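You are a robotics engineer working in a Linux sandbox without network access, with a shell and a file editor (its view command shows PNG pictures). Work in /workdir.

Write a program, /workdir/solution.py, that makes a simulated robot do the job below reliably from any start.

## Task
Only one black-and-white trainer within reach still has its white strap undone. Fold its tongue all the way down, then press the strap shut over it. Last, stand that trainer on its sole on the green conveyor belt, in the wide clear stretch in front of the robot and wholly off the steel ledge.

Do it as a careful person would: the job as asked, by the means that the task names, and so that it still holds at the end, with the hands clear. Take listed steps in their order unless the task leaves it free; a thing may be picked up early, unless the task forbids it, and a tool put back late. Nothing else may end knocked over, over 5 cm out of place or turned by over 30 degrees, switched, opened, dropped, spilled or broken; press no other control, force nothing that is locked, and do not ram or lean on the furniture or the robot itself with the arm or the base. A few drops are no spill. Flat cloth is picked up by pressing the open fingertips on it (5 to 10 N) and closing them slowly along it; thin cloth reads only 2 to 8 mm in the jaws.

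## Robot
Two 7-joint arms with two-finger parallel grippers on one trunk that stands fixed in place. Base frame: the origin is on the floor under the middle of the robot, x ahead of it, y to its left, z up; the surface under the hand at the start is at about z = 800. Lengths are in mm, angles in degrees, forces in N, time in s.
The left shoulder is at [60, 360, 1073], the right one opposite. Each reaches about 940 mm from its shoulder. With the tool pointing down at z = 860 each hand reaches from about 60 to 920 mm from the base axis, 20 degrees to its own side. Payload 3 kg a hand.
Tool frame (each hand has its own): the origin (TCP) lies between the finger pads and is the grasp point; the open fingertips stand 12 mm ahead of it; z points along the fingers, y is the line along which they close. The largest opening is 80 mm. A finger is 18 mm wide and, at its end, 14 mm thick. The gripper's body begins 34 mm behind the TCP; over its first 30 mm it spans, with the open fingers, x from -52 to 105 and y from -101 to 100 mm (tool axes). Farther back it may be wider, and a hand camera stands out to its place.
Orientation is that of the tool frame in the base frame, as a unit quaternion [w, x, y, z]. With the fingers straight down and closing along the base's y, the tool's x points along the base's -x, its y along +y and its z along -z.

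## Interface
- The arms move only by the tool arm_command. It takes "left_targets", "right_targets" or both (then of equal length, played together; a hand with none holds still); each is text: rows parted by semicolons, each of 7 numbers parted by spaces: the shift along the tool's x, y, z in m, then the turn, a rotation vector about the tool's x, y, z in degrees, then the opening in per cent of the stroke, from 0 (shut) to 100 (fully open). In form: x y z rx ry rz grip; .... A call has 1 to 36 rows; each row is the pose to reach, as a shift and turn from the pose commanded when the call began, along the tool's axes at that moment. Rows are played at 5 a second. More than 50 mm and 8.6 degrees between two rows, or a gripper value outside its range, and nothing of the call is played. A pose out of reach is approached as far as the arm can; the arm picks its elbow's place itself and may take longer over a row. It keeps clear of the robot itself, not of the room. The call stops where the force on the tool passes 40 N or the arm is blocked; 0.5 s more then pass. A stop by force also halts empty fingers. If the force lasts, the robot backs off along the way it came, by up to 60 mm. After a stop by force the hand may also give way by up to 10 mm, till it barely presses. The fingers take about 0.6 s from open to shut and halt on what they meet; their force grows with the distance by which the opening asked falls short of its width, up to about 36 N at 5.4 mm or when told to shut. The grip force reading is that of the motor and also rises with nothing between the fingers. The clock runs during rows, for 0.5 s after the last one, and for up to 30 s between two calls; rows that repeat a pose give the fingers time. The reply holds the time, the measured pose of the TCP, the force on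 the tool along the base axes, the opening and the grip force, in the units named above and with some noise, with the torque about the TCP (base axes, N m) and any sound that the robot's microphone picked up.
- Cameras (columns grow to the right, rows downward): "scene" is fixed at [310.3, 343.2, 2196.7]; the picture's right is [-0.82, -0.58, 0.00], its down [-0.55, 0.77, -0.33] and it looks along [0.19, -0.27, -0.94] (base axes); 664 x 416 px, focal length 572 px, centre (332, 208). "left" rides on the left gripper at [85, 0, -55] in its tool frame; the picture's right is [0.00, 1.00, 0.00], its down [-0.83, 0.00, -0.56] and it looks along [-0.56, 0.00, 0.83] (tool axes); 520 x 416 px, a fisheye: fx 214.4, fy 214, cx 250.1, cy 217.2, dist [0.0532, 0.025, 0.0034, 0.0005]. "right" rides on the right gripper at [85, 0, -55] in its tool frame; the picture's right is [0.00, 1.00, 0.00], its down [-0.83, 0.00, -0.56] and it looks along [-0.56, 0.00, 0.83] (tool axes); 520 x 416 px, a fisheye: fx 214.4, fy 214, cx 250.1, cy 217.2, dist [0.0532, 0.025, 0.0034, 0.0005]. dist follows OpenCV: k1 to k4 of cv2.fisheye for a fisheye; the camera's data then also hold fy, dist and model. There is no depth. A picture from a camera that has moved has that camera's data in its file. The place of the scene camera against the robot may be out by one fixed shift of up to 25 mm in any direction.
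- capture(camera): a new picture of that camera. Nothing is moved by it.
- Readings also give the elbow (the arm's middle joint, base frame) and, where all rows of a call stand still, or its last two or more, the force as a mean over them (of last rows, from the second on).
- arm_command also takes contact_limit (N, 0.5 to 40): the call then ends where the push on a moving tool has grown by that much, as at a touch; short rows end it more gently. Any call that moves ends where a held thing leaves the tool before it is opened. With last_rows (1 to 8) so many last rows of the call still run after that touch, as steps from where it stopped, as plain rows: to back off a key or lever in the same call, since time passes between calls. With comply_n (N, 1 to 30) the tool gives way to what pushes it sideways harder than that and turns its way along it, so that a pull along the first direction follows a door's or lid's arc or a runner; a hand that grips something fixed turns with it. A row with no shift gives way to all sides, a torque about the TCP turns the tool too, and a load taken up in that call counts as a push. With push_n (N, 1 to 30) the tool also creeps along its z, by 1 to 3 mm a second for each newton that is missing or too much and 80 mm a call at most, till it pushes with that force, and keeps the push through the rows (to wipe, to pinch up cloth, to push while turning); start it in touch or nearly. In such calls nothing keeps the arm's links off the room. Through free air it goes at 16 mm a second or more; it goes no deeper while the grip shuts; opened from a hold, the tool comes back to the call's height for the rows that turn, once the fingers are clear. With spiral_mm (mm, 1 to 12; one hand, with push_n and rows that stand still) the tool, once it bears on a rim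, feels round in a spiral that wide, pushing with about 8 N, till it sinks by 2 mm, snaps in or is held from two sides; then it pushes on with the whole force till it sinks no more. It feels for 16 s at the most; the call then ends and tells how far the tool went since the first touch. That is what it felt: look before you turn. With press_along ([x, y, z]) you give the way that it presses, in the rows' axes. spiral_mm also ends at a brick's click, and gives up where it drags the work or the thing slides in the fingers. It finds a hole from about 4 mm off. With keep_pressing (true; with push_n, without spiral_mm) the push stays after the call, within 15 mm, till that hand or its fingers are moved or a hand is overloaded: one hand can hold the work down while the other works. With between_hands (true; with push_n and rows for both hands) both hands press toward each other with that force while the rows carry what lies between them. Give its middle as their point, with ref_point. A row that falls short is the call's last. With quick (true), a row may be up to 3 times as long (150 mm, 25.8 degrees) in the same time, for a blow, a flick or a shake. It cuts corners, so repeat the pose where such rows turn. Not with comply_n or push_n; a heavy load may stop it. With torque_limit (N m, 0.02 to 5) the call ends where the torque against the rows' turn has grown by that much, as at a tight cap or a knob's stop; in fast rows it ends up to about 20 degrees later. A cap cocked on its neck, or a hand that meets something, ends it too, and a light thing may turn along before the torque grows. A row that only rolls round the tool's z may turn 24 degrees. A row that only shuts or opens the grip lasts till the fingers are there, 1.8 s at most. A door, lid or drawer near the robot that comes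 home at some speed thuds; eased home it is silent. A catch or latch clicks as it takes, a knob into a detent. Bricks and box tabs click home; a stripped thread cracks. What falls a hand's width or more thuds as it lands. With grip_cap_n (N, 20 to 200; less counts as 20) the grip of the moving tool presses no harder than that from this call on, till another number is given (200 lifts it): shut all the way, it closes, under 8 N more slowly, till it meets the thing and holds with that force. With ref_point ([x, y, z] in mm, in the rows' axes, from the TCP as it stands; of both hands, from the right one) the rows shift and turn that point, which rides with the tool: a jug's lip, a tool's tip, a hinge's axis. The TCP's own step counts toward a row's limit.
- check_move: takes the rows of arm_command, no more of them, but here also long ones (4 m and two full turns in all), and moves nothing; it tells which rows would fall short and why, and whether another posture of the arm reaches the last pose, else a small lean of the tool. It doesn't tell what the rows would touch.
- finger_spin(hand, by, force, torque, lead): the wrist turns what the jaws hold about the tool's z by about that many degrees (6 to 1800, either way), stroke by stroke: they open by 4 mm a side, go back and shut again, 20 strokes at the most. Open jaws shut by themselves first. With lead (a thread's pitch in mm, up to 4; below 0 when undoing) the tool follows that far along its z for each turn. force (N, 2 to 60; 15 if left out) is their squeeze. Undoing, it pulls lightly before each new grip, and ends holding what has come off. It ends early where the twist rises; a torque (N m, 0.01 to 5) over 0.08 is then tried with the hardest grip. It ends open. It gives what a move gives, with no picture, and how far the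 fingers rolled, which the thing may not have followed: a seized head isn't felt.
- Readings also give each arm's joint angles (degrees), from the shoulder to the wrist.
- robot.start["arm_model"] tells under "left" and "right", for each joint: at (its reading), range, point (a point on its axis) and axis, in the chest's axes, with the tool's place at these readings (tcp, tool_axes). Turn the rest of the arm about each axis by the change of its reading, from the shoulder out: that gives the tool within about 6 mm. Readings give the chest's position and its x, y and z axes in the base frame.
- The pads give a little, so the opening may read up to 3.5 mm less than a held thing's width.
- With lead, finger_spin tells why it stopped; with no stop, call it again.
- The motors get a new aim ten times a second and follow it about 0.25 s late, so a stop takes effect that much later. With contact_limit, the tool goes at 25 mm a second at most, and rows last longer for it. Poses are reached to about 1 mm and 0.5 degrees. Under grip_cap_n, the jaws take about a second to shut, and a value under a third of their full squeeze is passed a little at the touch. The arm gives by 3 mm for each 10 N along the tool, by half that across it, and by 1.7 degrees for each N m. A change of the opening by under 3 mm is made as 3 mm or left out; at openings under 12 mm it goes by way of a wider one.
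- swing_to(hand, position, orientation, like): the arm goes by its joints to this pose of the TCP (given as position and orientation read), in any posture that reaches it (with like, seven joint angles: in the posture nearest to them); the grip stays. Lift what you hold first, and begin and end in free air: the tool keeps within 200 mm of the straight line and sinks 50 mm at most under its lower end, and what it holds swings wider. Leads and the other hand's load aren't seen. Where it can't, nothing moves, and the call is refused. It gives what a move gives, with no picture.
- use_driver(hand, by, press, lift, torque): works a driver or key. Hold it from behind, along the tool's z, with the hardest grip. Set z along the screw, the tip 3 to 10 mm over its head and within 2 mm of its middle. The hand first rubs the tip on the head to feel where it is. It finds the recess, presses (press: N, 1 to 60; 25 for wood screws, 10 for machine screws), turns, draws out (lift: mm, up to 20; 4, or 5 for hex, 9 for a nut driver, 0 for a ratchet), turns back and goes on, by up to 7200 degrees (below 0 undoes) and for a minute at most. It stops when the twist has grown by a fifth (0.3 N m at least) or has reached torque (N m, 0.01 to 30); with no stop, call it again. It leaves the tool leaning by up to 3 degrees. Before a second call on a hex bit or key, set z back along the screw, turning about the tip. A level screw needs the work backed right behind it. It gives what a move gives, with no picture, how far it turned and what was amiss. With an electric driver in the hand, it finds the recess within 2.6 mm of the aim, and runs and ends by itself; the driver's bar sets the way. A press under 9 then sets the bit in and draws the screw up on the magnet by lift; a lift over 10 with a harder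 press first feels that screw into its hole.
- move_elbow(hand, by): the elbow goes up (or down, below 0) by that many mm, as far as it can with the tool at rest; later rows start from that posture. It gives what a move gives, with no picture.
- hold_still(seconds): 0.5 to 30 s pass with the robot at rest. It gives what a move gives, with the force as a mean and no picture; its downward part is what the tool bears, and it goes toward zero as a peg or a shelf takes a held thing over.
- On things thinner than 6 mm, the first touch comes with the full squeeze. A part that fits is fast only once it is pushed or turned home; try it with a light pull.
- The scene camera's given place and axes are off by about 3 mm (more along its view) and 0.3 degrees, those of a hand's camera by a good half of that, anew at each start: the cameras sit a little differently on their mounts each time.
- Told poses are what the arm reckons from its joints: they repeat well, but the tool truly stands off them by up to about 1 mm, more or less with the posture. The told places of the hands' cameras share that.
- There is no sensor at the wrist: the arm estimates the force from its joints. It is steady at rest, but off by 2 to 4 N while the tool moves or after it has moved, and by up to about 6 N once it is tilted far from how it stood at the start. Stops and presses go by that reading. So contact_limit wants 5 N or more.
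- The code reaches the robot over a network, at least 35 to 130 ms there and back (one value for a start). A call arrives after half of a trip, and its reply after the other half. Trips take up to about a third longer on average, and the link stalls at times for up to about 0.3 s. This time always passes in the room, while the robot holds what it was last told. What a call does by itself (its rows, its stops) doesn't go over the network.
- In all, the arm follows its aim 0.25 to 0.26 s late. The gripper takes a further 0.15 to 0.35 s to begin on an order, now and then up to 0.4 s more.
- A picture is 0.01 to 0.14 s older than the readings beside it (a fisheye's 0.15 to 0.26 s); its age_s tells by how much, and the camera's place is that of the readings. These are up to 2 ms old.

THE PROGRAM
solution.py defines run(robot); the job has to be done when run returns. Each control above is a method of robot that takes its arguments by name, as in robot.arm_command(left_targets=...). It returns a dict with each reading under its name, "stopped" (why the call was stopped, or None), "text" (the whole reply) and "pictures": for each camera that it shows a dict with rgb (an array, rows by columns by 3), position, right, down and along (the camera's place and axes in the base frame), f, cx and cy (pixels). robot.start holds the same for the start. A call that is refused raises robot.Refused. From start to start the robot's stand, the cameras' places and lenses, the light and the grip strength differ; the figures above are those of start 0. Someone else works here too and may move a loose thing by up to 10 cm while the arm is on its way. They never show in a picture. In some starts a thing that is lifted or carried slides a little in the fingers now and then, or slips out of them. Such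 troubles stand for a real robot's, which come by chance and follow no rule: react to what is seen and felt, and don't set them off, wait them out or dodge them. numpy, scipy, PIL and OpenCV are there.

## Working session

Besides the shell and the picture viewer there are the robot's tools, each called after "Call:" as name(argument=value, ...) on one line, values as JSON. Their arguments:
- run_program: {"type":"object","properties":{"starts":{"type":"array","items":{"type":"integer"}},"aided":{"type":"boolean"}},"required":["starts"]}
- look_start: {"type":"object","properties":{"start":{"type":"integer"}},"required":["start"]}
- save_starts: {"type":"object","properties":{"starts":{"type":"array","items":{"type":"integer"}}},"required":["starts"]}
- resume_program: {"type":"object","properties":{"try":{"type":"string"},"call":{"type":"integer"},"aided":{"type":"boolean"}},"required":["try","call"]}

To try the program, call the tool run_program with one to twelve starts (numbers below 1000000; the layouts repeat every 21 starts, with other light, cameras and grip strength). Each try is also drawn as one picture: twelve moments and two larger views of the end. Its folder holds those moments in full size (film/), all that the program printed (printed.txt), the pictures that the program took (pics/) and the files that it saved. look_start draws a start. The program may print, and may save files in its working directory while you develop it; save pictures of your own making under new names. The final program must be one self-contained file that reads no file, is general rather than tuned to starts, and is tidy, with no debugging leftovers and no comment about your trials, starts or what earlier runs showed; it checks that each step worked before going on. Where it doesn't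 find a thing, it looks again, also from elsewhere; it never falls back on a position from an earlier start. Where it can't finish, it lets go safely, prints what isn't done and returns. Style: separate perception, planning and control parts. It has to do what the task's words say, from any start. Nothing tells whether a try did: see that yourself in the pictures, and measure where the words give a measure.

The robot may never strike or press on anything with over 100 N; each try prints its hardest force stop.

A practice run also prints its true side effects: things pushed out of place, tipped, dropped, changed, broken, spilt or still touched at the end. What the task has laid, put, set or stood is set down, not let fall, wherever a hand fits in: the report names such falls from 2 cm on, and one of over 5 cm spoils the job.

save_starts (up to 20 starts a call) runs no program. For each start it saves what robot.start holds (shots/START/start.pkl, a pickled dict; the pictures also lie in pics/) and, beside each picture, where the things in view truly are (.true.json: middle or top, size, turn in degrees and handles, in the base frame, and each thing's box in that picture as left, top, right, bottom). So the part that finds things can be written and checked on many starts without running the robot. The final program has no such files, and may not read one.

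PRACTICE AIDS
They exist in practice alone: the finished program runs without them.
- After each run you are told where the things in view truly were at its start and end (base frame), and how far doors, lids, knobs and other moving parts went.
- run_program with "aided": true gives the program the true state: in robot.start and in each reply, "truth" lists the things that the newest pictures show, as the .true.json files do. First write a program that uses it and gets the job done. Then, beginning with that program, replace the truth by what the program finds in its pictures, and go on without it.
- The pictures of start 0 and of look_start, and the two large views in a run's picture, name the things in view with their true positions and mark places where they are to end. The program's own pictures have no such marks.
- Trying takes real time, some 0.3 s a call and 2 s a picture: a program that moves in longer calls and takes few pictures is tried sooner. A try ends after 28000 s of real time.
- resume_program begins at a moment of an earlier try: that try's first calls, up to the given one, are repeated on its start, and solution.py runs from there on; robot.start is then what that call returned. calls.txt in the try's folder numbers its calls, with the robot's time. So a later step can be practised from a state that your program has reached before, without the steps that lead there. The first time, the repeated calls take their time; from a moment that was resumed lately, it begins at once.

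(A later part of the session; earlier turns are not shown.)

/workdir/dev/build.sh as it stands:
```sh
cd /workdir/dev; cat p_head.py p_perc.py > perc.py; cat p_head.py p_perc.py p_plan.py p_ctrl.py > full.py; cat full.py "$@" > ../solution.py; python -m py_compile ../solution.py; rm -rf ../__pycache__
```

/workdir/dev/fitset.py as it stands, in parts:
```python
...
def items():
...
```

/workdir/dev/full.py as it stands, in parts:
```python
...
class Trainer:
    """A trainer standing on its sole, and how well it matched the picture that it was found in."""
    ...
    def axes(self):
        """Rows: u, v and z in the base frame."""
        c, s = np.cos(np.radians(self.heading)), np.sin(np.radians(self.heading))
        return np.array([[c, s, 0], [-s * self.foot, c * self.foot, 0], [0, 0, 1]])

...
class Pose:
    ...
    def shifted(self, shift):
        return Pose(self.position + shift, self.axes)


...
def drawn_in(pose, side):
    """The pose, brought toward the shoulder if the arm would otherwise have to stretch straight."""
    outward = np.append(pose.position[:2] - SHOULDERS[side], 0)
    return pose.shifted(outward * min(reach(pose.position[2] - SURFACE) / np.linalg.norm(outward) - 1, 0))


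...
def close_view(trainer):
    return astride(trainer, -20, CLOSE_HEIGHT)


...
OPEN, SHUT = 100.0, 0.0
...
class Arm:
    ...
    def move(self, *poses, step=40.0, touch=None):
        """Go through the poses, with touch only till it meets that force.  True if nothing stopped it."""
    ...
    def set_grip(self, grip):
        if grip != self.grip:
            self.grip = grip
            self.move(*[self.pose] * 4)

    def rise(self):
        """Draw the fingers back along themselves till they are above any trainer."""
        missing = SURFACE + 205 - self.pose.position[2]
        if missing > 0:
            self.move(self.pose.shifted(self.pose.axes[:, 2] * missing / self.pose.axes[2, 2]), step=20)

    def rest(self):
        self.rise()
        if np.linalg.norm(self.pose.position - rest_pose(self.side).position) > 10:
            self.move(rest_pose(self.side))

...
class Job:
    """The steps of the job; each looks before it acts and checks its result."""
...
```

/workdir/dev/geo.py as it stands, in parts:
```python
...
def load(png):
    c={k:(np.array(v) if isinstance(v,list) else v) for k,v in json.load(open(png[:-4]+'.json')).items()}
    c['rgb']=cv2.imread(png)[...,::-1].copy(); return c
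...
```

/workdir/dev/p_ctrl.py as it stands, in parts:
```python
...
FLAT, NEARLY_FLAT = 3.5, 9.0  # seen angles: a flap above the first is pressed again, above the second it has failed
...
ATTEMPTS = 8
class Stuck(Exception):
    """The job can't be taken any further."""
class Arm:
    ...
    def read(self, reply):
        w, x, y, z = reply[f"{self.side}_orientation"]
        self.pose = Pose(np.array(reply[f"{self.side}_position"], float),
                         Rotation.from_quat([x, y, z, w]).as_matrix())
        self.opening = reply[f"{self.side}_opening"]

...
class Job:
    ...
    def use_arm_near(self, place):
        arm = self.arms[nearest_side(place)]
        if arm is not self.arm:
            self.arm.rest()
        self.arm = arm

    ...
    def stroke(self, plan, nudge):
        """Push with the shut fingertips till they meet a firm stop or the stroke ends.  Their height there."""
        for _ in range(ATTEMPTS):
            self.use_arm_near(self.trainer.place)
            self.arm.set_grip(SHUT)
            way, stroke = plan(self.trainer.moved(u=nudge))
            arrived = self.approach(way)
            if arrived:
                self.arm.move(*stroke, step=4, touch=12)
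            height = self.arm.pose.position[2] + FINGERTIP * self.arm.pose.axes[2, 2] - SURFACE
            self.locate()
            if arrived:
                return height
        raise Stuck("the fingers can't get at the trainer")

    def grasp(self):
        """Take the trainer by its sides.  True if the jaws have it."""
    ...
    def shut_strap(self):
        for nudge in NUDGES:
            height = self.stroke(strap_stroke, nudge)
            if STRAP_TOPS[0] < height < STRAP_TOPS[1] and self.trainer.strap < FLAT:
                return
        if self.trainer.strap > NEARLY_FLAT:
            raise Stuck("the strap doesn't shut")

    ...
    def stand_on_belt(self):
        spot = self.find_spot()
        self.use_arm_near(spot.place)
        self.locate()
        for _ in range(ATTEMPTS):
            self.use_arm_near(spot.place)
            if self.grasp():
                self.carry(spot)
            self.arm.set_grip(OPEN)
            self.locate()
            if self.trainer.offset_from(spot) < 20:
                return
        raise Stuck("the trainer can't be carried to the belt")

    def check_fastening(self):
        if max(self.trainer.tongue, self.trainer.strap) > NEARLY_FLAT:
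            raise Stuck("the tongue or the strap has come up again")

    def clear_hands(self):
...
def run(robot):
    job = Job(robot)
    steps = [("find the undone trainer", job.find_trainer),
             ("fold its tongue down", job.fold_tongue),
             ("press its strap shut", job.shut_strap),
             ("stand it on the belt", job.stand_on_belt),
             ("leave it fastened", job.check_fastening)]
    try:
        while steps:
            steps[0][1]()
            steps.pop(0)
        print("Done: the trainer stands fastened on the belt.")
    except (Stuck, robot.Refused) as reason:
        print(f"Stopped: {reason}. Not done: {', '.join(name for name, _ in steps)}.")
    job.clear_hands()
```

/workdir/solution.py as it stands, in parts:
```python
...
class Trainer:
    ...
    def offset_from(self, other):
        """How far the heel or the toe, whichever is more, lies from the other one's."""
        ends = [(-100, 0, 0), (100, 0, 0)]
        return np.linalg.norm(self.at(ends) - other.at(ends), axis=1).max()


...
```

Call:
run_program(starts=[18,20,24,25], aided=true)

```text
start 18: the program ran to its end; ended at 141 s after 76 calls; force stops 0; side effects: none; picture: runs/018_start18/film.png
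truly, at the start (base frame, mm): shoe tongue middle [510.0, -11.0, 898.0], turned to 35.0 degrees (shut 0.0, open 75.0); hook-and-loop strap middle [484.0, -52.0, 891.0], turned to 60.0 degrees (shut 0.0, open 88.0); medium black-and-white left trainer middle [502.0, -8.0, 853.0], turned -115.0 degrees; conveyor belt top [850.0, 30.0, 800.0], turned -90.0 degrees; outer side of the collar middle [662.0, 276.0, 874.0], turned to -0.0 degrees (shut 0.0, open 28.0); shoe tongue middle [691.0, 307.0, 882.0], turned to -0.0 degrees (shut 0.0, open 75.0); hook-and-loop strap middle [698.0, 326.0, 887.0], turned to -0.0 degrees (shut 0.0, open 88.0); inner side of the collar middle [657.0, 334.0, 874.0], turned to -0.0 degrees (shut 0.0, open 28.0); inner side of the collar middle [649.0, 364.0, 874.0], turned to -0.0 degrees (shut 0.0, open 28.0); strap end middle [701.0, 276.0, 873.0], turned to -0.0 degrees (shut 0.0, open 70.0); hook-and-loop strap middle [687.0, 380.0, 887.0], turned to -0.0 degrees (shut 0.0, open 88.0); shoe tongue middle [677.0, 397.0, 882.0], turned to -0.0 degrees (shut 0.0, open 75.0); outer side of the collar middle [642.0, 422.0, 874.0], turned to -0.0 degrees (shut 0.0, open 28.0); strap end middle [681.0, 429.0, 873.0], turned to -0.0 degrees (shut 0.0, open 70.0); large shoe form middle [457.0, 358.0, 883.0], turned -86.0 degrees; large black-and-white right trainer middle [696.0, 308.0, 855.0], turned -86.0 degrees
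truly, at the end (base frame, mm): shoe tongue middle [790.0, 95.0, 880.0], turned to -0.0 degrees (shut 0.0, open 75.0); hook-and-loop strap middle [798.0, 77.0, 885.0], turned to -0.0 degrees (shut 0.0, open 88.0); medium black-and-white left trainer middle [795.0, 94.0, 853.0], turned -89.0 degrees; conveyor belt top [850.0, 30.0, 800.0], turned -90.0 degrees; large shoe form middle [450.0, 535.0, 898.0], turned -74.0 degrees; large shoe form middle [450.0, 535.0, 890.0], turned -74.0 degrees; medium shoe form middle [461.0, 425.0, 891.0], turned -89.0 degrees; large shoe form middle [450.0, 535.0, 883.0], turned -74.0 degrees; medium shoe form middle [461.0, 425.0, 884.0], turned -89.0 degrees; large shoe form middle [481.0, -447.0, 883.0], turned -94.0 degrees; large shoe form middle [450.0, 535.0, 875.0], turned -74.0 degrees; medium shoe form middle [461.0, 425.0, 876.0], turned -89.0 degrees; large shoe form middle [481.0, -447.0, 875.0], turned -94.0 degrees; large shoe form middle [450.0, 535.0, 867.0], turned -74.0 degrees; medium shoe form middle [461.0, 425.0, 869.0], turned -89.0 degrees; large shoe form middle [481.0, -447.0, 867.0], turned -94.0 degrees
truly, parts that move: shoe tongue turns from 0 (shut) to 75 (open) degrees: 35 at the start, 35 to 35 on the way, 35 at the end; hook-and-loop strap turns from 0 (shut) to 88 (open) degrees: 60 at the start, 60 to 60 on the way, 60 at the end; outer side of the collar turns from 0 (shut) to 28 (open) degrees: -0 at the start, -0 to -0 on the way, -0 at the end; shoe tongue turns from 0 (shut) to 75 (open) degrees: -0 at the start, -0 to -0 on the way, -0 at the end; hook-and-loop strap turns from 0 (shut) to 88 (open) degrees: -0 at the start, -0 to -0 on the way, -0 at the end; inner side of the collar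 turns from 0 (shut) to 28 (open) degrees: -0 at the start, -0 to -0 on the way, -0 at the end; inner side of the collar turns from 0 (shut) to 28 (open) degrees: -0 at the start, -0 to -0 on the way, -0 at the end; strap end turns from 0 (shut) to 70 (open) degrees: -0 at the start, -0 to -0 on the way, -0 at the end
16 r see (502.6,-9.1,-25.3) t28 s60 m0.93 err [ 1.  -0.8] -0.3 [35.0, 60.0, 48.0]
FAKE fold_tongue -11 -10 0
  glimpse m0.84 off 15.6 False
23 r see (502.6,-8.1,-25.2) t28 s60 m0.94 err [0.6 0.2] -0.2 [35.0, 60.0, 48.0]
  t=36 r [505   8 909] err=[-0.3  1.4 14. ] F=[-0.5, 0.1, 1.4] o=0.0 stopped in row 21 (right hand): the force on the t
42 r see (501.7,-8.3,-24.8) t0 s60 m0.93 err [0.8 0.1] 0.2 [-0.0, 60.0, 48.0]
FAKE shut_strap -81 -59 16
  glimpse m0.24 off 29.8 False
50 r see None None
55 r see (501.8,-8.4,-25.0) t0 s60 m0.93 err [ 0.9 -0. ] 0.0 [-0.0, 60.0, 48.0]
  t=70 r [499 -23 905] err=[-0.5 -1.2  9.1] F=[-2.1, -0.1, 2.4] o=0.0 stopped in row 24 (right hand): the force on the t
75 r see (501.2,-8.4,-25.0) t0 s0 m0.94 err [1.3 0.1] 0.0 [-0.0, -0.0, -0.0]
spot [802.  96.] 129
85 l see (501.3,-6.5,-25.7) t0 s0 m0.93 err [0.5 1.9] -0.7 [-0.0, -0.0, -0.0]
FAKE grasp 22 66 9
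  glimpse m0.64 off 50.5 False
92 l see None None
97 l see (500.4,-6.3,-25.7) t0 s0 m0.94 err [-0.3  1.7] -0.7 [-0.0, -0.0, -0.0]
  t=110 l [576  36 887] err=[-0.1  0.  20.1] F=[-1.6, 1.5, 0.0] o=65.9 stopped in row 2 (left hand): the force on the too
116 l see (595.4,30.8,-17.8) t0 s0 m0.93 err [0.2 0.9] -0.8 [-0.0, -0.0, -0.0]
  t=131 l [776  96 887] err=[ 0.1  0.  20.4] F=[-1.6, 0.2, 1.1] o=68.8 stopped in row 3 (left hand): the force on the too
136 l see (795.1,94.9,0.6) t0 s0 m0.93 err [0.1 0.9] -0.4 [-0.0, -0.0, -0.0]
Done: the trainer stands fastened on the belt.

start 20: the program ran to its end; ended at 133 s after 70 calls; force stops 0; side effects: none; picture: runs/018_start20/film.png
truly, at the start (base frame, mm): shoe tongue middle [510.0, -11.0, 898.0], turned to 35.0 degrees (shut 0.0, open 75.0); hook-and-loop strap middle [484.0, -52.0, 891.0], turned to 60.0 degrees (shut 0.0, open 88.0); medium black-and-white left trainer middle [502.0, -8.0, 853.0], turned -115.0 degrees; conveyor belt top [850.0, 30.0, 800.0], turned -90.0 degrees; outer side of the collar middle [662.0, 276.0, 874.0], turned to -0.0 degrees (shut 0.0, open 28.0); shoe tongue middle [691.0, 307.0, 882.0], turned to -0.0 degrees (shut 0.0, open 75.0); strap end middle [701.0, 276.0, 873.0], turned to -0.0 degrees (shut 0.0, open 70.0); hook-and-loop strap middle [698.0, 326.0, 887.0], turned to -0.0 degrees (shut 0.0, open 88.0); inner side of the collar middle [657.0, 334.0, 874.0], turned to -0.0 degrees (shut 0.0, open 28.0); inner side of the collar middle [649.0, 364.0, 874.0], turned to -0.0 degrees (shut 0.0, open 28.0); small shoe form middle [446.0, -276.0, 845.0], turned -84.0 degrees; hook-and-loop strap middle [687.0, 380.0, 887.0], turned to -0.0 degrees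 (shut 0.0, open 88.0); medium shoe form middle [478.0, 210.0, 855.0], turned -67.0 degrees; small shoe form middle [446.0, -276.0, 838.0], turned -84.0 degrees; medium shoe form middle [472.0, -353.0, 849.0], turned -89.0 degrees; medium shoe form middle [478.0, 210.0, 848.0], turned -67.0 degrees
truly, at the end (base frame, mm): shoe tongue middle [799.0, 91.0, 880.0], turned to -0.0 degrees (shut 0.0, open 75.0); hook-and-loop strap middle [806.0, 73.0, 885.0], turned to -0.0 degrees (shut 0.0, open 88.0); medium black-and-white left trainer middle [803.0, 91.0, 853.0], turned -89.0 degrees; conveyor belt top [850.0, 30.0, 800.0], turned -90.0 degrees; large shoe form middle [481.0, -447.0, 883.0], turned -94.0 degrees; large shoe form middle [481.0, -447.0, 875.0], turned -94.0 degrees; large shoe form middle [481.0, -447.0, 867.0], turned -94.0 degrees; large shoe form middle [457.0, 358.0, 883.0], turned -86.0 degrees; large shoe form middle [481.0, -447.0, 860.0], turned -94.0 degrees; large shoe form middle [457.0, 358.0, 875.0], turned -86.0 degrees; large shoe form middle [481.0, -447.0, 852.0], turned -94.0 degrees; large shoe form middle [457.0, 358.0, 867.0], turned -86.0 degrees; large shoe form middle [481.0, -447.0, 844.0], turned -94.0 degrees; large shoe form middle [457.0, 358.0, 860.0], turned -86.0 degrees; large shoe form middle [481.0, -447.0, 837.0], turned -94.0 degrees; large shoe form middle [457.0, 358.0, 852.0], turned -86.0 degrees
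truly, parts that move: shoe tongue turns from 0 (shut) to 75 (open) degrees: 35 at the start, 35 to 35 on the way, 35 at the end; hook-and-loop strap turns from 0 (shut) to 88 (open) degrees: 60 at the start, 60 to 60 on the way, 60 at the end; outer side of the collar turns from 0 (shut) to 28 (open) degrees: -0 at the start, -0 to -0 on the way, -0 at the end; shoe tongue turns from 0 (shut) to 75 (open) degrees: -0 at the start, -0 to -0 on the way, -0 at the end; strap end turns from 0 (shut) to 70 (open) degrees: -0 at the start, -0 to 48 on the way, -0 at the end; hook-and-loop strap turns from 0 (shut) to 88 (open) degrees: -0 at the start, -0 to -0 on the way, -0 at the end; inner side of the collar turns from 0 (shut) to 28 (open) degrees: -0 at the start, -0 to -0 on the way, -0 at the end; inner side of the collar turns from 0 (shut) to 28 (open) degrees: -0 at the start, -0 to -0 on the way, -0 at the end
15 r see (499.9,-8.4,-25.5) t32 s60 m0.94 err [-1.8 -1.3] -0.5 [35.0, 60.0, 48.0]
FAKE fold_tongue 98 -22 12
  glimpse m0.13 off 26.9 False
23 r see None None
28 r see (499.3,-7.2,-25.5) t30 s60 m0.94 err [-2.8 -0.4] -0.5 [35.0, 60.0, 48.0]
  t=41 r [502   8 911] err=[ 0.2  0.8 15.7] F=[1.4, -1.8, 2.6] o=0.0 stopped in row 20 (right hand): the force on the t
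46 r see (498.8,-7.5,-25.3) t1 s60 m0.93 err [-2.2 -0.5] -0.3 [-0.0, 60.0, 48.0]
FAKE shut_strap 10 -33 -1
  glimpse m0.20 off 30.8 False
54 r see (499.3,-7.8,-25.4) t0 s60 m0.93 err [-1.6 -0.6] -0.4 [-0.0, 60.0, 48.0]
  t=68 r [496 -24 904] err=[-0.9 -2.7  8.6] F=[0.2, -0.4, 4.3] o=0.0 stopped in row 22 (right hand): the force on the t
73 r see (499.8,-7.5,-25.4) t0 s0 m0.94 err [-1.3 -0.1] -0.4 [-0.0, -0.0, -0.0]
spot [802.  92.] 133
83 l see (503.7,-7.4,-25.2) t0 s0 m0.92 err [2.2 1.7] -0.2 [-0.0, -0.0, -0.0]
FAKE grasp -86 -51 -6
  glimpse m0.38 off 53.4 False
90 l see None None
100 r see (500.2,-8.0,-25.5) t0 s0 m0.94 err [-0.8 -0.3] -0.5 [-0.0, -0.0, -0.0]
  t=124 l [776  91 872] err=[-0.2 -0.1  5.2] F=[-0.9, 0.8, 0.8] o=72.0 stopped in row 8 (left hand): the force on the too
129 l see (805.7,91.5,-0.1) t0 s0 m0.92 err [2.7 0.5] -1.1 [-0.0, -0.0, -0.0]
Done: the trainer stands fastened on the belt.

start 24: the program ran to its end; ended at 121 s after 73 calls; force stops 0; side effects: none; picture: runs/018_start24/film.png
truly, at the start (base frame, mm): shoe tongue middle [510.0, 39.0, 898.0], turned to 35.0 degrees (shut 0.0, open 75.0); hook-and-loop strap middle [484.0, -2.0, 891.0], turned to 60.0 degrees (shut 0.0, open 88.0); medium black-and-white left trainer middle [502.0, 42.0, 853.0], turned -115.0 degrees; conveyor belt top [850.0, 80.0, 800.0], turned -90.0 degrees; medium shoe form middle [478.0, 260.0, 855.0], turned -67.0 degrees; medium shoe form middle [478.0, 260.0, 848.0], turned -67.0 degrees; medium shoe form middle [478.0, 260.0, 841.0], turned -67.0 degrees; medium shoe form middle [478.0, 260.0, 834.0], turned -67.0 degrees; medium shoe form middle [478.0, 260.0, 827.0], turned -67.0 degrees; strap end middle [492.0, 15.0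, 946.0], turned to 48.0 degrees (shut 0.0, open 70.0); small shoe form middle [459.0, 325.0, 838.0], turned -84.0 degrees; medium shoe form middle [478.0, 260.0, 820.0], turned -67.0 degrees; large shoe form middle [457.0, 408.0, 883.0], turned -86.0 degrees; small shoe form middle [459.0, 325.0, 831.0], turned -84.0 degrees; large shoe form middle [457.0, 408.0, 875.0], turned -86.0 degrees; small shoe form middle [459.0, 325.0, 825.0], turned -84.0 degrees
truly, at the end (base frame, mm): shoe tongue middle [802.0, 124.0, 880.0], turned to -0.0 degrees (shut 0.0, open 75.0); hook-and-loop strap middle [809.0, 106.0, 885.0], turned to -0.0 degrees (shut 0.0, open 88.0); medium black-and-white left trainer middle [806.0, 123.0, 853.0], turned -89.0 degrees; conveyor belt top [850.0, 80.0, 800.0], turned -90.0 degrees; medium shoe form middle [461.0, 475.0, 891.0], turned -89.0 degrees; medium shoe form middle [461.0, 475.0, 884.0], turned -89.0 degrees; large shoe form middle [450.0, 585.0, 898.0], turned -74.0 degrees; medium shoe form middle [461.0, 475.0, 876.0], turned -89.0 degrees; large shoe form middle [457.0, 408.0, 883.0], turned -86.0 degrees; large shoe form middle [450.0, 585.0, 890.0], turned -74.0 degrees; medium shoe form middle [461.0, 475.0, 869.0], turned -89.0 degrees; large shoe form middle [457.0, 408.0, 875.0], turned -86.0 degrees; large shoe form middle [450.0, 585.0, 883.0], turned -74.0 degrees; large shoe form middle [481.0, -397.0, 883.0], turned -94.0 degrees; medium shoe form middle [461.0, 475.0, 862.0], turned -89.0 degrees; large shoe form middle [457.0, 408.0, 867.0], turned -86.0 degrees
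truly, parts that move: shoe tongue turns from 0 (shut) to 75 (open) degrees: 35 at the start, -0 to 35 on the way, -0 at the end; hook-and-loop strap turns from 0 (shut) to 88 (open) degrees: 60 at the start, -0 to 60 on the way, -0 at the end; strap end turns from 0 (shut) to 70 (open) degrees: 48 at the start, -0 to 48 on the way, -0 at the end; outer side of the collar turns from 0 (shut) to 28 (open) degrees: -0 at the start, -0 to -0 on the way, -0 at the end; inner side of the collar turns from 0 (shut) to 28 (open) degrees: -0 at the start, -0 to -0 on the way, -0 at the end; strap end turns from 0 (shut) to 70 (open) degrees: 48 at the start, 48 to 48 on the way, 48 at the end; outer side of the collar turns from 0 (shut) to 28 (open) degrees: -0 at the start, -0 to -0 on the way, -0 at the end; inner side of the collar turns from 0 (shut) to 28 (open) degrees: -0 at the start, -0 to -0 on the way, -0 at the end
15 l see (502.0,41.8,-25.0) t29 s60 m0.93 err [ 0.1 -0.2] 0.0 [35.0, 60.0, 48.0]
FAKE fold_tongue 65 27 13
  glimpse m0.21 off 9.3 False
24 l see (501.4,41.7,-25.1) t30 s60 m0.94 err [-0.4 -0.5] -0.1 [35.0, 60.0, 48.0]
  t=36 l [504  56 910] err=[ 0.7  0.3 15.6] F=[1.6, 0.2, 2.6] o=0.0 stopped in row 20 (left hand): the force on the to
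41 l see (500.9,41.9,-25.1) t0 s60 m0.93 err [-0.  -0.1] -0.1 [-0.0, 60.0, 48.0]
FAKE shut_strap -67 21 -1
  glimpse m0.24 off 52.8 False
50 l see (502.1,42.2,-25.0) t0 s60 m0.92 err [1.  0.6] -0.0 [-0.0, 60.0, 48.0]
  t=64 l [499  27 904] err=[-1.2 -1.9  8.5] F=[0.9, 0.9, 3.3] o=0.0 stopped in row 23 (left hand): the force on the to
69 l see (501.6,42.2,-25.0) t0 s0 m0.93 err [0.5 0.4] -0.0 [-0.0, -0.0, -0.0]
spot [806. 124.] 131
74 l see (501.1,41.8,-25.2) t0 s0 m0.94 err [ 0.2 -0.1] -0.2 [-0.0, -0.0, -0.0]
FAKE grasp -31 -16 0
  glimpse m0.85 off 38.6 False
81 l see (502.2,42.1,-25.1) t0 s0 m0.93 err [1.  0.6] -0.1 [-0.0, -0.0, -0.0]
  t=93 l [578  77 889] err=[ 0.3  0.5 21.8] F=[0.8, 0.6, 0.7] o=65.0 stopped in row 3 (left hand): the force on the too
97 l see (596.2,68.8,-18.2) t0 s0 m0.93 err [ 0.3 -0.1] -0.2 [-0.0, -0.0, -0.0]
  t=113 l [780 124 872] err=[-0.1  0.4  4.5] F=[0.9, 0.6, -0.9] o=72.6 stopped in row 8 (left hand): the force on the too
118 l see (806.4,122.5,0.3) t0 s0 m0.93 err [ 0.4 -0.5] -0.7 [-0.0, -0.0, -0.0]
Done: the trainer stands fastened on the belt.

start 25: the program ran to its end; ended at 114 s after 65 calls; force stops 0; side effects: none; picture: runs/018_start25/film.png
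truly, at the start (base frame, mm): shoe tongue middle [510.0, 89.0, 898.0], turned to 35.0 degrees (shut 0.0, open 75.0); hook-and-loop strap middle [484.0, 48.0, 891.0], turned to 60.0 degrees (shut 0.0, open 88.0); medium black-and-white left trainer middle [502.0, 92.0, 853.0], turned -115.0 degrees; conveyor belt top [850.0, 130.0, 800.0], turned -90.0 degrees; inner side of the collar middle [691.0, -128.0, 872.0], turned to -0.0 degrees (shut 0.0, open 28.0); outer side of the collar middle [692.0, -185.0, 872.0], turned to -0.0 degrees (shut 0.0, open 28.0); strap end middle [492.0, 65.0, 946.0], turned to 48.0 degrees (shut 0.0, open 70.0); hook-and-loop strap middle [729.0, -138.0, 885.0], turned to -0.0 degrees (shut 0.0, open 88.0); shoe tongue middle [721.0, -156.0, 880.0], turned to -0.0 degrees (shut 0.0, open 75.0); strap end middle [729.0, -188.0, 871.0], turned to -0.0 degrees (shut 0.0, open 70.0); inner side of the collar middle [672.0, -275.0, 874.0], turned to -0.0 degrees (shut 0.0, open 28.0); small shoe form middle [446.0, -176.0, 845.0], turned -84.0 degrees; hook-and-loop strap middle [713.0, -271.0, 887.0], turned to -0.0 degrees (shut 0.0, open 88.0); medium shoe form middle [478.0, 310.0, 855.0], turned -67.0 degrees; small shoe form middle [446.0, -176.0, 838.0], turned -84.0 degrees; medium shoe form middle [472.0, -253.0, 849.0], turned -89.0 degrees
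truly, at the end (base frame, mm): shoe tongue middle [807.0, 175.0, 880.0], turned to -0.0 degrees (shut 0.0, open 75.0); hook-and-loop strap middle [814.0, 158.0, 885.0], turned to -0.0 degrees (shut 0.0, open 88.0); medium black-and-white left trainer middle [812.0, 175.0, 853.0], turned -89.0 degrees; conveyor belt top [850.0, 130.0, 800.0], turned -90.0 degrees; medium shoe form middle [461.0, 525.0, 891.0], turned -89.0 degrees; large shoe form middle [457.0, 458.0, 883.0], turned -86.0 degrees; medium shoe form middle [461.0, 525.0, 884.0], turned -89.0 degrees; large shoe form middle [457.0, 458.0, 875.0], turned -86.0 degrees; medium shoe form middle [461.0, 525.0, 876.0], turned -89.0 degrees; large shoe form middle [457.0, 458.0, 867.0], turned -86.0 degrees; medium shoe form middle [461.0, 525.0, 869.0], turned -89.0 degrees; large shoe form middle [457.0, 458.0, 860.0], turned -86.0 degrees; large shoe form middle [450.0, 635.0, 898.0], turned -74.0 degrees; large shoe form middle [457.0, 458.0, 852.0], turned -86.0 degrees; large shoe form middle [450.0, 635.0, 890.0], turned -74.0 degrees; large shoe form middle [481.0, -347.0, 883.0], turned -94.0 degrees
truly, parts that move: shoe tongue turns from 0 (shut) to 75 (open) degrees: 35 at the start, 35 to 35 on the way, 35 at the end; hook-and-loop strap turns from 0 (shut) to 88 (open) degrees: 60 at the start, -0 to 60 on the way, -0 at the end; inner side of the collar turns from 0 (shut) to 28 (open) degrees: -0 at the start, -0 to -0 on the way, -0 at the end; outer side of the collar turns from 0 (shut) to 28 (open) degrees: -0 at the start, -0 to -0 on the way, -0 at the end; strap end turns from 0 (shut) to 70 (open) degrees: 48 at the start, 48 to 48 on the way, 48 at the end; hook-and-loop strap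 turns from 0 (shut) to 88 (open) degrees: -0 at the start, -0 to -0 on the way, -0 at the end; shoe tongue turns from 0 (shut) to 75 (open) degrees: -0 at the start, -0 to -0 on the way, -0 at the end; strap end turns from 0 (shut) to 70 (open) degrees: -0 at the start, -0 to -0 on the way, -0 at the end
15 l see (500.3,92.6,-25.9) t30 s60 m0.93 err [-1.8 -0.2] -0.9 [35.0, 60.0, 48.0]
FAKE fold_tongue -7 13 0
  glimpse m0.84 off 18.8 False
22 l see (500.9,93.5,-24.4) t28 s60 m0.92 err [-1.6  0.9] 0.6 [35.0, 60.0, 48.0]
  t=34 l [504 108 909] err=[ 0.6 -0.4 14.4] F=[-0.5, 0.3, 0.9] o=0.0 stopped in row 21 (left hand): the force on the to
40 l see (499.7,93.2,-25.5) t0 s60 m0.91 err [-1.7  0.5] -0.5 [-0.0, 60.0, 48.0]
FAKE shut_strap 23 66 17
  glimpse m0.10 off 34.2 False
47 l see None None
52 l see (499.8,92.9,-25.7) t0 s60 m0.92 err [-1.5  0.3] -0.7 [-0.0, 60.0, 48.0]
  t=66 l [497  77 904] err=[-0.5 -2.5  8.8] F=[-0.6, -0.5, 3.9] o=0.0 stopped in row 23 (left hand): the force on the to
71 l see (500.2,92.7,-25.7) t0 s0 m0.93 err [-1.   0.3] -0.7 [-0.0, -0.0, -0.0]
spot [810. 176.] 134
76 l see (500.6,93.0,-25.3) t0 s0 m0.93 err [-0.7  0.8] -0.3 [-0.0, -0.0, -0.0]
FAKE grasp 22 97 6
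  glimpse m0.61 off 48.9 False
82 l see None None
87 l see (500.0,92.8,-25.4) t0 s0 m0.93 err [-1.2  0.3] -0.4 [-0.0, -0.0, -0.0]
  t=105 l [784 176 872] err=[ 0.  -0.2  4.7] F=[-0.9, 0.1, 0.4] o=72.0 stopped in row 8 (left hand): the force on the too
110 l see (810.0,175.2,-0.2) t0 s0 m0.92 err [-2.   0.2] -1.2 [-0.0, -0.0, -0.0]
Done: the trainer stands fastened on the belt.
```

```bash
cd /workdir/dev; python - <<'E'
def sub(fn, old, new):
    s=open(fn).read(); assert s.count(old)==1,(fn,old,s.count(old)); open(fn,'w').write(s.replace(old,new))
sub('p_ctrl.py','''        for _ in range(ATTEMPTS):
            self.use_arm_near(spot.place)
            if self.grasp():''','''        for _ in range(ATTEMPTS):
            if self.trainer.strap > NEARLY_FLAT:
                self.shut_strap()
            self.use_arm_near(spot.place)
            if self.grasp():''')
sub('p_ctrl.py','''            if self.trainer.offset_from(spot) < 20:
                return
        raise Stuck("the trainer can't be carried to the belt")

    def check_fastening(self):
        if max(self.trainer.tongue, self.trainer.strap) > NEARLY_FLAT:
            raise Stuck("the tongue or the strap has come up again")
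''','''            if self.trainer.offset_from(spot) < 20 and self.trainer.strap <= NEARLY_FLAT:
                return
        raise Stuck("the trainer doesn't get to its spot on the belt with its strap shut")
''')
sub('p_ctrl.py','''             ("stand it on the belt", job.stand_on_belt),
             ("leave it fastened", job.check_fastening)]''','''             ("stand it on the belt", job.stand_on_belt)]''')
E
sh build.sh; awk 'length>120{print FILENAME": "FNR": "length}' ../solution.py; python -m pyflakes ../solution.py 2>&1 | head; wc -l ../solution.py; sed -n '/^# Planning/,$p' ../solution.py | head -130
```

```text
python3.13: No module named pyflakes
716 ../solution.py
# Planning
# ----------------------------------------------------------------------------------------------------------

DOWN = np.diag([-1.0, 1.0, -1.0])  # fingers straight down, closing along y
FINGERTIP = 12.0  # ahead of the TCP
SHOULDERS = {"left": np.array([60.0, 360.0]), "right": np.array([60.0, -360.0])}
SHOULDER_HEIGHT = 1073.0
ARM_LENGTH = 700.0  # from the shoulder to the wrist, with the elbow still well bent
WRIST_BACK, WRIST_UP = 88.0, 210.0  # from the TCP, with the fingers down
GRIP_U, GRIP_Z = -26.0, 72.0  # over the centre of mass and just behind the strap, where the jaws fit
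GRIP_WIDTHS = (62.0, 78.0)
CARRY_LIFT = 15.0
CLOSE_HEIGHT, WIDE_HEIGHT = 230.0, 390.0  # of the TCP over the surface, for pictures


@dataclass(frozen=True)
class Pose:
    """A pose of the TCP; the columns of axes are the tool's x, y and z."""
    position: np.ndarray
    axes: np.ndarray

    def shifted(self, shift):
        return Pose(self.position + shift, self.axes)


def nearest_side(place):
    return min(SHOULDERS, key=lambda side: np.linalg.norm(place - SHOULDERS[side]))


def reach(height):
    """How far out from its shoulder a hand gets, with the fingers down at this height over the surface."""
    return WRIST_BACK + np.sqrt(ARM_LENGTH ** 2 - (SURFACE + height + WRIST_UP - SHOULDER_HEIGHT) ** 2)


def within_reach(places):
    """Whether a hand can work at each of these places (x, y) and look at it from above."""
    distances = [np.linalg.norm(places - shoulder, axis=-1) for shoulder in SHOULDERS.values()]
    return np.min(distances, axis=0) < reach(CLOSE_HEIGHT)


def drawn_in(pose, side):
    """The pose, brought toward the shoulder if the arm would otherwise have to stretch straight."""
    outward = np.append(pose.position[:2] - SHOULDERS[side], 0)
    return pose.shifted(outward * min(reach(pose.position[2] - SURFACE) / np.linalg.norm(outward) - 1, 0))


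def rest_pose(side):
    return Pose(np.array([400.0, SHOULDERS[side][1] * 4 / 3, SURFACE + 350]), DOWN)


def wide_view(x, y):
    """High up, with the camera taking in some 250 mm on every side of a place."""
    return Pose(np.array([x - 50, y, SURFACE + WIDE_HEIGHT]), DOWN)


def astride(trainer, u, z):
    """Fingers down, on both sides of the trainer, with the camera toward the heel."""
    return Pose(trainer.at((u, 0, z)), turn(Z, trainer.heading) @ DOWN)


def close_view(trainer):
    return astride(trainer, -20, CLOSE_HEIGHT)


def fingertip_poses(trainer, lean, points):
    """Poses that put the shut fingertips at these points, the hand lengthwise and leaning toward -v."""
    axes = turn(Z, trainer.heading) @ turn(X, trainer.foot * lean) @ turn(Z, trainer.foot * 90) @ DOWN
    return [Pose(trainer.at(point) - FINGERTIP * axes[:, 2], axes) for point in points]


def tongue_stroke(trainer):
    """Way points in free air, then the stroke: along the tongue's arc, leaning away from the open strap."""
    root_u, _, root_z = TONGUE_ROOT
    arc = [(root_u + 12 - 56 * np.cos(angle), 9, root_z + 56 * np.sin(angle))
           for angle in np.radians([75, 62, 52, 42, 35])]
    return (fingertip_poses(trainer, -25, [(45, 45, 200), (45, 10, 124)]),
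            fingertip_poses(trainer, -25, arc + [(arc[-1][0], 9, 84)]))


def strap_stroke(trainer):
    """Way points in free air, then the stroke: along the strap's arc, and down on it."""
    u, v, z = STRAP_ROOT + (2, -9, 0)
    arc = [(u, v + 50 * np.cos(angle), z + 50 * np.sin(angle)) for angle in np.radians([100, 85, 70, 58, 48])]
    return (fingertip_poses(trainer, 15, [(u, -80, 210), (u, -72, 112)]),
            fingertip_poses(trainer, 15, arc + [(u, -10, 84)]))


def choose_spot(places, margins, trainer):
    """The largest margin of belt in reach, and the trainer as it is to stand there, toe away from the robot."""
    margins = np.where(within_reach(places + (GRIP_U, 0)), margins, 0)
    x, y = places[np.unravel_index(margins.argmax(), margins.shape)]
    return margins.max(), replace(trainer, x=x, y=y, heading=0.0)


def carry_stages(trainer, spot):
    """Grip poses from the trainer to its spot, just clear of the surface and at most 110 mm apart."""
    count = int(np.linalg.norm(spot.place - trainer.place) // 110) + 1
    stages = zip(np.linspace(trainer.x, spot.x, count + 1), np.linspace(trainer.y, spot.y, count + 1),
                 np.linspace(trainer.heading, spot.heading, count + 1))
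    return [astride(replace(trainer, x=x, y=y, heading=heading), GRIP_U, GRIP_Z + CARRY_LIFT)
            for x, y, heading in stages]


def under_grip(trainer, pose):
    """Where the trainer stands if it is let go at this grip pose."""
    toe = -pose.axes[:, 0]
    x, y, _ = pose.position - GRIP_U * toe
    return replace(trainer, x=x, y=y, heading=np.degrees(np.arctan2(toe[1], toe[0])))


# ----------------------------------------------------------------------------------------------------------
# Control
# ----------------------------------------------------------------------------------------------------------

OPEN, SHUT = 100.0, 0.0
MAX_ROWS, MAX_ROW_TURN = 36, 7.5
STRAP_UNDONE = 20.0  # a strap seen above this angle is undone
FLAT, NEARLY_FLAT = 3.5, 9.0  # seen angles: a flap above the first is pressed again, above the second it has failed
STRAP_TOPS = (85.0, 97.0)  # heights at which a fingertip meets a strap that is shut
AMPLE_MARGIN, LEAST_MARGIN = 100.0, 65.0  # of bare belt around the trainer
NUDGES = (0.0, 2.5, 5.0)  # how far each further stroke is shifted along the trainer
ATTEMPTS = 8


class Stuck(Exception):
    """The job can't be taken any further."""


class Arm:
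    """One arm with its gripper and its camera."""
```

```bash
cd /workdir/dev; python - <<'E'
import pickle,numpy as np
for n in (0,5):
    st=pickle.load(open(f'../shots/{n}/start.pkl','rb'))
    print([k for k in st])
    for s in ('left','right'):
        m=st['arm_model'][s]; print(s, st[s+'_position'], {k:v for k,v in m.items() if k!='joints'} if isinstance(m,dict) else '')
        for j in m['joints']: print('  ',j)
E
```

```text
['stopped', 'text', 'clock', 'left_position', 'left_orientation', 'left_contact_force', 'left_torque', 'left_opening', 'left_grasp_force', 'left_joint angles', 'left_elbow', 'right_position', 'right_orientation', 'right_contact_force', 'right_torque', 'right_opening', 'right_grasp_force', 'right_joint angles', 'right_elbow', 'chest position', 'chest axes', 'pictures', 'arm_model']
left [606.4, 341.1, 1083.2] {'at': [2.07, -0.67, -0.08, 117.51, -0.01, 63.17, 2.0], 'range': [[-164.0, 164.0], [-99.0, 99.0], [-164.0, 164.0], [6.0, 174.0], [-164.0, 164.0], [-33.0, 179.0], [-209.0, 119.0]], 'point': [[60.0, 360.0, 0.0], [60.0, 360.0, 0.0], [56.3, 360.1, 316.0], [138.8, 357.3, 316.9], [518.4, 344.1, 217.2], [518.4, 344.1, 217.2], [606.3, 341.0, 110.1]], 'axis': [[0.0, 0.0, -1.0], [0.0361, 0.9993, 0.0], [0.0117, -0.0004, -0.9999], [0.0348, 0.9994, 0.0], [-0.8917, 0.031, 0.4516], [0.0349, 0.9994, 0.0002], [0.0002, -0.0002, 1.0]], 'slides': [False, False, False, False, False, False, False], 'tcp': [606.3, 341.0, 10.1], 'tool_axes': [[-1.0, 0.0, 0.0002], [0.0, 1.0, 0.0002], [-0.0002, 0.0002, -1.0]]}Traceback (most recent call last):
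  File "<stdin>", line 7, in <module>
KeyError: 'joints'
```

```bash
cd /workdir/dev; python - <<'E'
import pickle,numpy as np
st=pickle.load(open(f'../shots/0/start.pkl','rb'))
print(st['arm_model']['right'])
E
cat > ../solution.py <<'E'
E
cat full.py > ../solution.py; cat >> ../solution.py <<'E'

def run(robot):
    job=Job(robot)
    for side,arm in job.arms.items():
        for (x,y,h) in [(502,92,-25),(502,42,-25),(502,5,-25),(410,10,-25),(410,10,5),(502,10,5),(600,10,5),(600,150,-25),(502,190,-25),(502,190,-55),(420,-100,-55),(600,-60,-55)]:
            t=Trainer(x,y,h,1,35,60)
            out=[]
            if side=='left' and y<0: continue
            arm.rise(); arm.move(drawn_in(close_view(t),side))
            for plan in (tongue_stroke,strap_stroke):
                way,stroke=plan(t)
                poses=[p.shifted(Z*90) for p in way+stroke[-1:]]
                for p in poses:
                    rows=arm.rows([p],40); r=robot.arm_command(**{side+'_targets':'; '.join(map(arm.row_text,rows))}); arm.read(r)
                    out.append((round(np.linalg.norm(arm.pose.position-p.position)),round(np.degrees(Rotation.from_matrix(arm.pose.axes.T@p.axes).magnitude())),round(r[side+'_joint angles'][3]),round(r[side+'_joint angles'][6])))
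                arm.move(drawn_in(close_view(t),side))
            print(side,x,y,h,[out[i] for i in (0,2,3,5)])
        arm.rest()
E
python - <<'E'
s=open('/workdir/solution.py').read()
s=s.replace("    job=Job(robot)\n","    job=Job(robot)\n    for a in job.arms.values(): a.rest(); a.set_grip(SHUT)\n")
open('/workdir/solution.py','w').write(s)
E
```

```text
{'at': [21.91, -8.24, 5.66, 118.89, 0.87, 69.31, 27.19], 'range': [[-164.0, 164.0], [-99.0, 99.0], [-164.0, 164.0], [6.0, 174.0], [-164.0, 164.0], [-33.0, 179.0], [-209.0, 119.0]], 'point': [[60.0, -360.0, 0.0], [60.0, -360.0, 0.0], [18.0, -376.9, 312.7], [90.3, -339.0, 324.5], [435.2, -160.4, 266.0], [435.2, -160.4, 266.0], [513.5, -120.2, 159.0]], 'axis': [[0.0, 0.0, 1.0], [-0.3731, 0.9278, 0.0], [-0.133, -0.0535, 0.9897], [-0.4618, 0.8869, -0.0141], [0.8321, 0.4276, -0.3532], [-0.457, 0.8894, 0.0001], [0.0, 0.0001, -1.0]], 'slides': [False, False, False, False, False, False, False], 'tcp': [513.5, -120.2, 59.0], 'tool_axes': [[-1.0, -0.0002, 0.0], [-0.0002, 1.0, 0.0001], [0.0, 0.0001, -1.0]]}
```

Call:
run_program(starts=[2], aided=true)

```text
start 2: the program ran to its end; ended at 451 s after 204 calls; force stops 0; side effects: none; picture: runs/019_start2/film.png
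truly, at the start (base frame, mm): shoe tongue middle [510.0, -11.0, 898.0], turned to 35.0 degrees (shut 0.0, open 75.0); hook-and-loop strap middle [484.0, -52.0, 891.0], turned to 60.0 degrees (shut 0.0, open 88.0); medium black-and-white left trainer middle [502.0, -8.0, 853.0], turned -115.0 degrees; conveyor belt top [850.0, 30.0, 800.0], turned -90.0 degrees; strap end middle [492.0, -35.0, 946.0], turned to 48.0 degrees (shut 0.0, open 70.0); medium shoe form middle [478.0, 210.0, 855.0], turned -67.0 degrees; large shoe form middle [457.0, 358.0, 883.0], turned -86.0 degrees; medium shoe form middle [478.0, 210.0, 848.0], turned -67.0 degrees; large shoe form middle [457.0, 358.0, 875.0], turned -86.0 degrees; outer side of the collar middle [662.0, 276.0, 874.0], turned to -0.0 degrees (shut 0.0, open 28.0); large shoe form middle [457.0, 358.0, 867.0], turned -86.0 degrees; medium shoe form middle [478.0, 210.0, 841.0], turned -67.0 degrees; small shoe form middle [459.0, 275.0, 838.0], turned -84.0 degrees; inner side of the collar middle [691.0, -228.0, 872.0], turned to -0.0 degrees (shut 0.0, open 28.0); large shoe form middle [457.0, 358.0, 860.0], turned -86.0 degrees; medium shoe form middle [478.0, 210.0, 834.0], turned -67.0 degrees
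truly, at the end (base frame, mm): shoe tongue middle [510.0, -11.0, 898.0], turned to 35.0 degrees (shut 0.0, open 75.0); hook-and-loop strap middle [484.0, -52.0, 891.0], turned to 60.0 degrees (shut 0.0, open 88.0); medium black-and-white left trainer middle [502.0, -8.0, 853.0], turned -115.0 degrees; conveyor belt top [850.0, 30.0, 800.0], turned -90.0 degrees; large shoe form middle [450.0, 535.0, 898.0], turned -74.0 degrees; large shoe form middle [450.0, 535.0, 890.0], turned -74.0 degrees; medium shoe form middle [461.0, 425.0, 891.0], turned -89.0 degrees; large shoe form middle [450.0, 535.0, 883.0], turned -74.0 degrees; medium shoe form middle [461.0, 425.0, 884.0], turned -89.0 degrees; large shoe form middle [481.0, -447.0, 883.0], turned -94.0 degrees; large shoe form middle [450.0, 535.0, 875.0], turned -74.0 degrees; medium shoe form middle [461.0, 425.0, 876.0], turned -89.0 degrees; large shoe form middle [481.0, -447.0, 875.0], turned -94.0 degrees; medium shoe form middle [461.0, 425.0, 869.0], turned -89.0 degrees; large shoe form middle [450.0, 535.0, 867.0], turned -74.0 degrees; large shoe form middle [481.0, -447.0, 867.0], turned -94.0 degrees
truly, parts that move: shoe tongue turns from 0 (shut) to 75 (open) degrees: 35 at the start, 35 to 35 on the way, 35 at the end; hook-and-loop strap turns from 0 (shut) to 88 (open) degrees: 60 at the start, 60 to 60 on the way, 60 at the end; strap end turns from 0 (shut) to 70 (open) degrees: 48 at the start, -0 to 48 on the way, 48 at the end; outer side of the collar turns from 0 (shut) to 28 (open) degrees: -0 at the start, -0 to -0 on the way, -0 at the end; inner side of the collar turns from 0 (shut) to 28 (open) degrees: -0 at the start, -0 to -0 on the way, -0 at the end; shoe tongue turns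 from 0 (shut) to 75 (open) degrees: 35 at the start, 35 to 35 on the way, 35 at the end; hook-and-loop strap turns from 0 (shut) to 88 (open) degrees: 60 at the start, 60 to 60 on the way, 60 at the end; hook-and-loop strap turns from 0 (shut) to 88 (open) degrees: -0 at the start, -0 to -0 on the way, -0 at the end
left 502 92 -25 [(1, 0, 113, 73), (1, 0, 131, 67), (1, 0, 113, 114), (1, 0, 127, 114)]
left 502 42 -25 [(1, 0, 109, 78), (1, 0, 128, 73), (1, 0, 105, 119), (1, 0, 121, 115)]
left 502 5 -25 [(1, 0, 106, 79), (1, 0, 124, 73), (1, 0, 98, 119), (1, 0, 115, 115)]
left 410 10 -25 [(1, 0, 124, 84), (0, 0, 140, 77), (1, 0, 109, 90), (1, 0, 126, 82)]
left 410 10 5 [(1, 0, 135, 88), (1, 0, 144, 84), (0, 0, 96, 114), (1, 0, 119, 106)]
left 502 10 5 [(1, 0, 119, 86), (1, 0, 130, 81), (1, 0, 80, 112), (0, 0, 106, 103)]
left 600 10 5 [(1, 0, 100, 86), (1, 0, 112, 80), (1, 0, 51, 114), (0, 1, 86, 102)]
left 600 150 -25 [(2, 0, 90, 51), (1, 0, 111, 44), (1, 0, 103, 66), (1, 0, 114, 57)]
left 502 190 -25 [(1, 0, 113, 46), (1, 0, 132, 38), (1, 0, 123, 59), (0, 0, 134, 50)]
left 502 190 -55 [(1, 0, 100, 22), (0, 0, 122, 14), (1, 0, 135, 25), (1, 0, 140, 17)]
right 502 92 -25 [(16, 13, 29, -2), (1, 0, 72, -5), (1, 0, 125, -32), (1, 0, 120, -22)]
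right 502 42 -25 [(1, 0, 47, -19), (1, 0, 86, -12), (1, 0, 130, -35), (1, 0, 127, -32)]
right 502 5 -25 [(1, 0, 63, -22), (1, 0, 94, -16), (1, 0, 134, -36), (1, 0, 132, -37)]
right 410 10 -25 [(0, 0, 86, -18), (1, 0, 109, -13), (1, 0, 146, -18), (1, 0, 145, -24)]
right 410 10 5 [(1, 0, 92, -42), (1, 0, 116, -35), (1, 0, 137, -54), (1, 0, 140, -63)]
right 502 10 5 [(0, 0, 75, -52), (0, 0, 103, -45), (0, 0, 122, -70), (1, 0, 125, -78)]
right 600 10 5 [(2, 0, 27, -62), (1, 0, 83, -56), (0, 0, 103, -81), (1, 0, 106, -84)]
right 600 150 -25 [(80, 68, 26, 40), (62, 65, 28, 38), (1, 0, 100, -37), (1, 0, 92, -42)]
right 502 190 -25 [(59, 49, 28, 28), (71, 44, 25, 24), (1, 0, 111, -23), (1, 0, 103, -31)]
right 502 190 -55 [(48, 41, 25, 49), (63, 28, 28, 36), (0, 0, 111, 20), (1, 0, 104, 8)]
right 420 -100 -55 [(0, 0, 103, 18), (0, 0, 121, 25), (1, 0, 153, 39), (0, 0, 152, 44)]
right 600 -60 -55 [(4, 2, 31, -12), (0, 0, 76, -11), (1, 0, 130, 0), (1, 0, 124, -19)]
```

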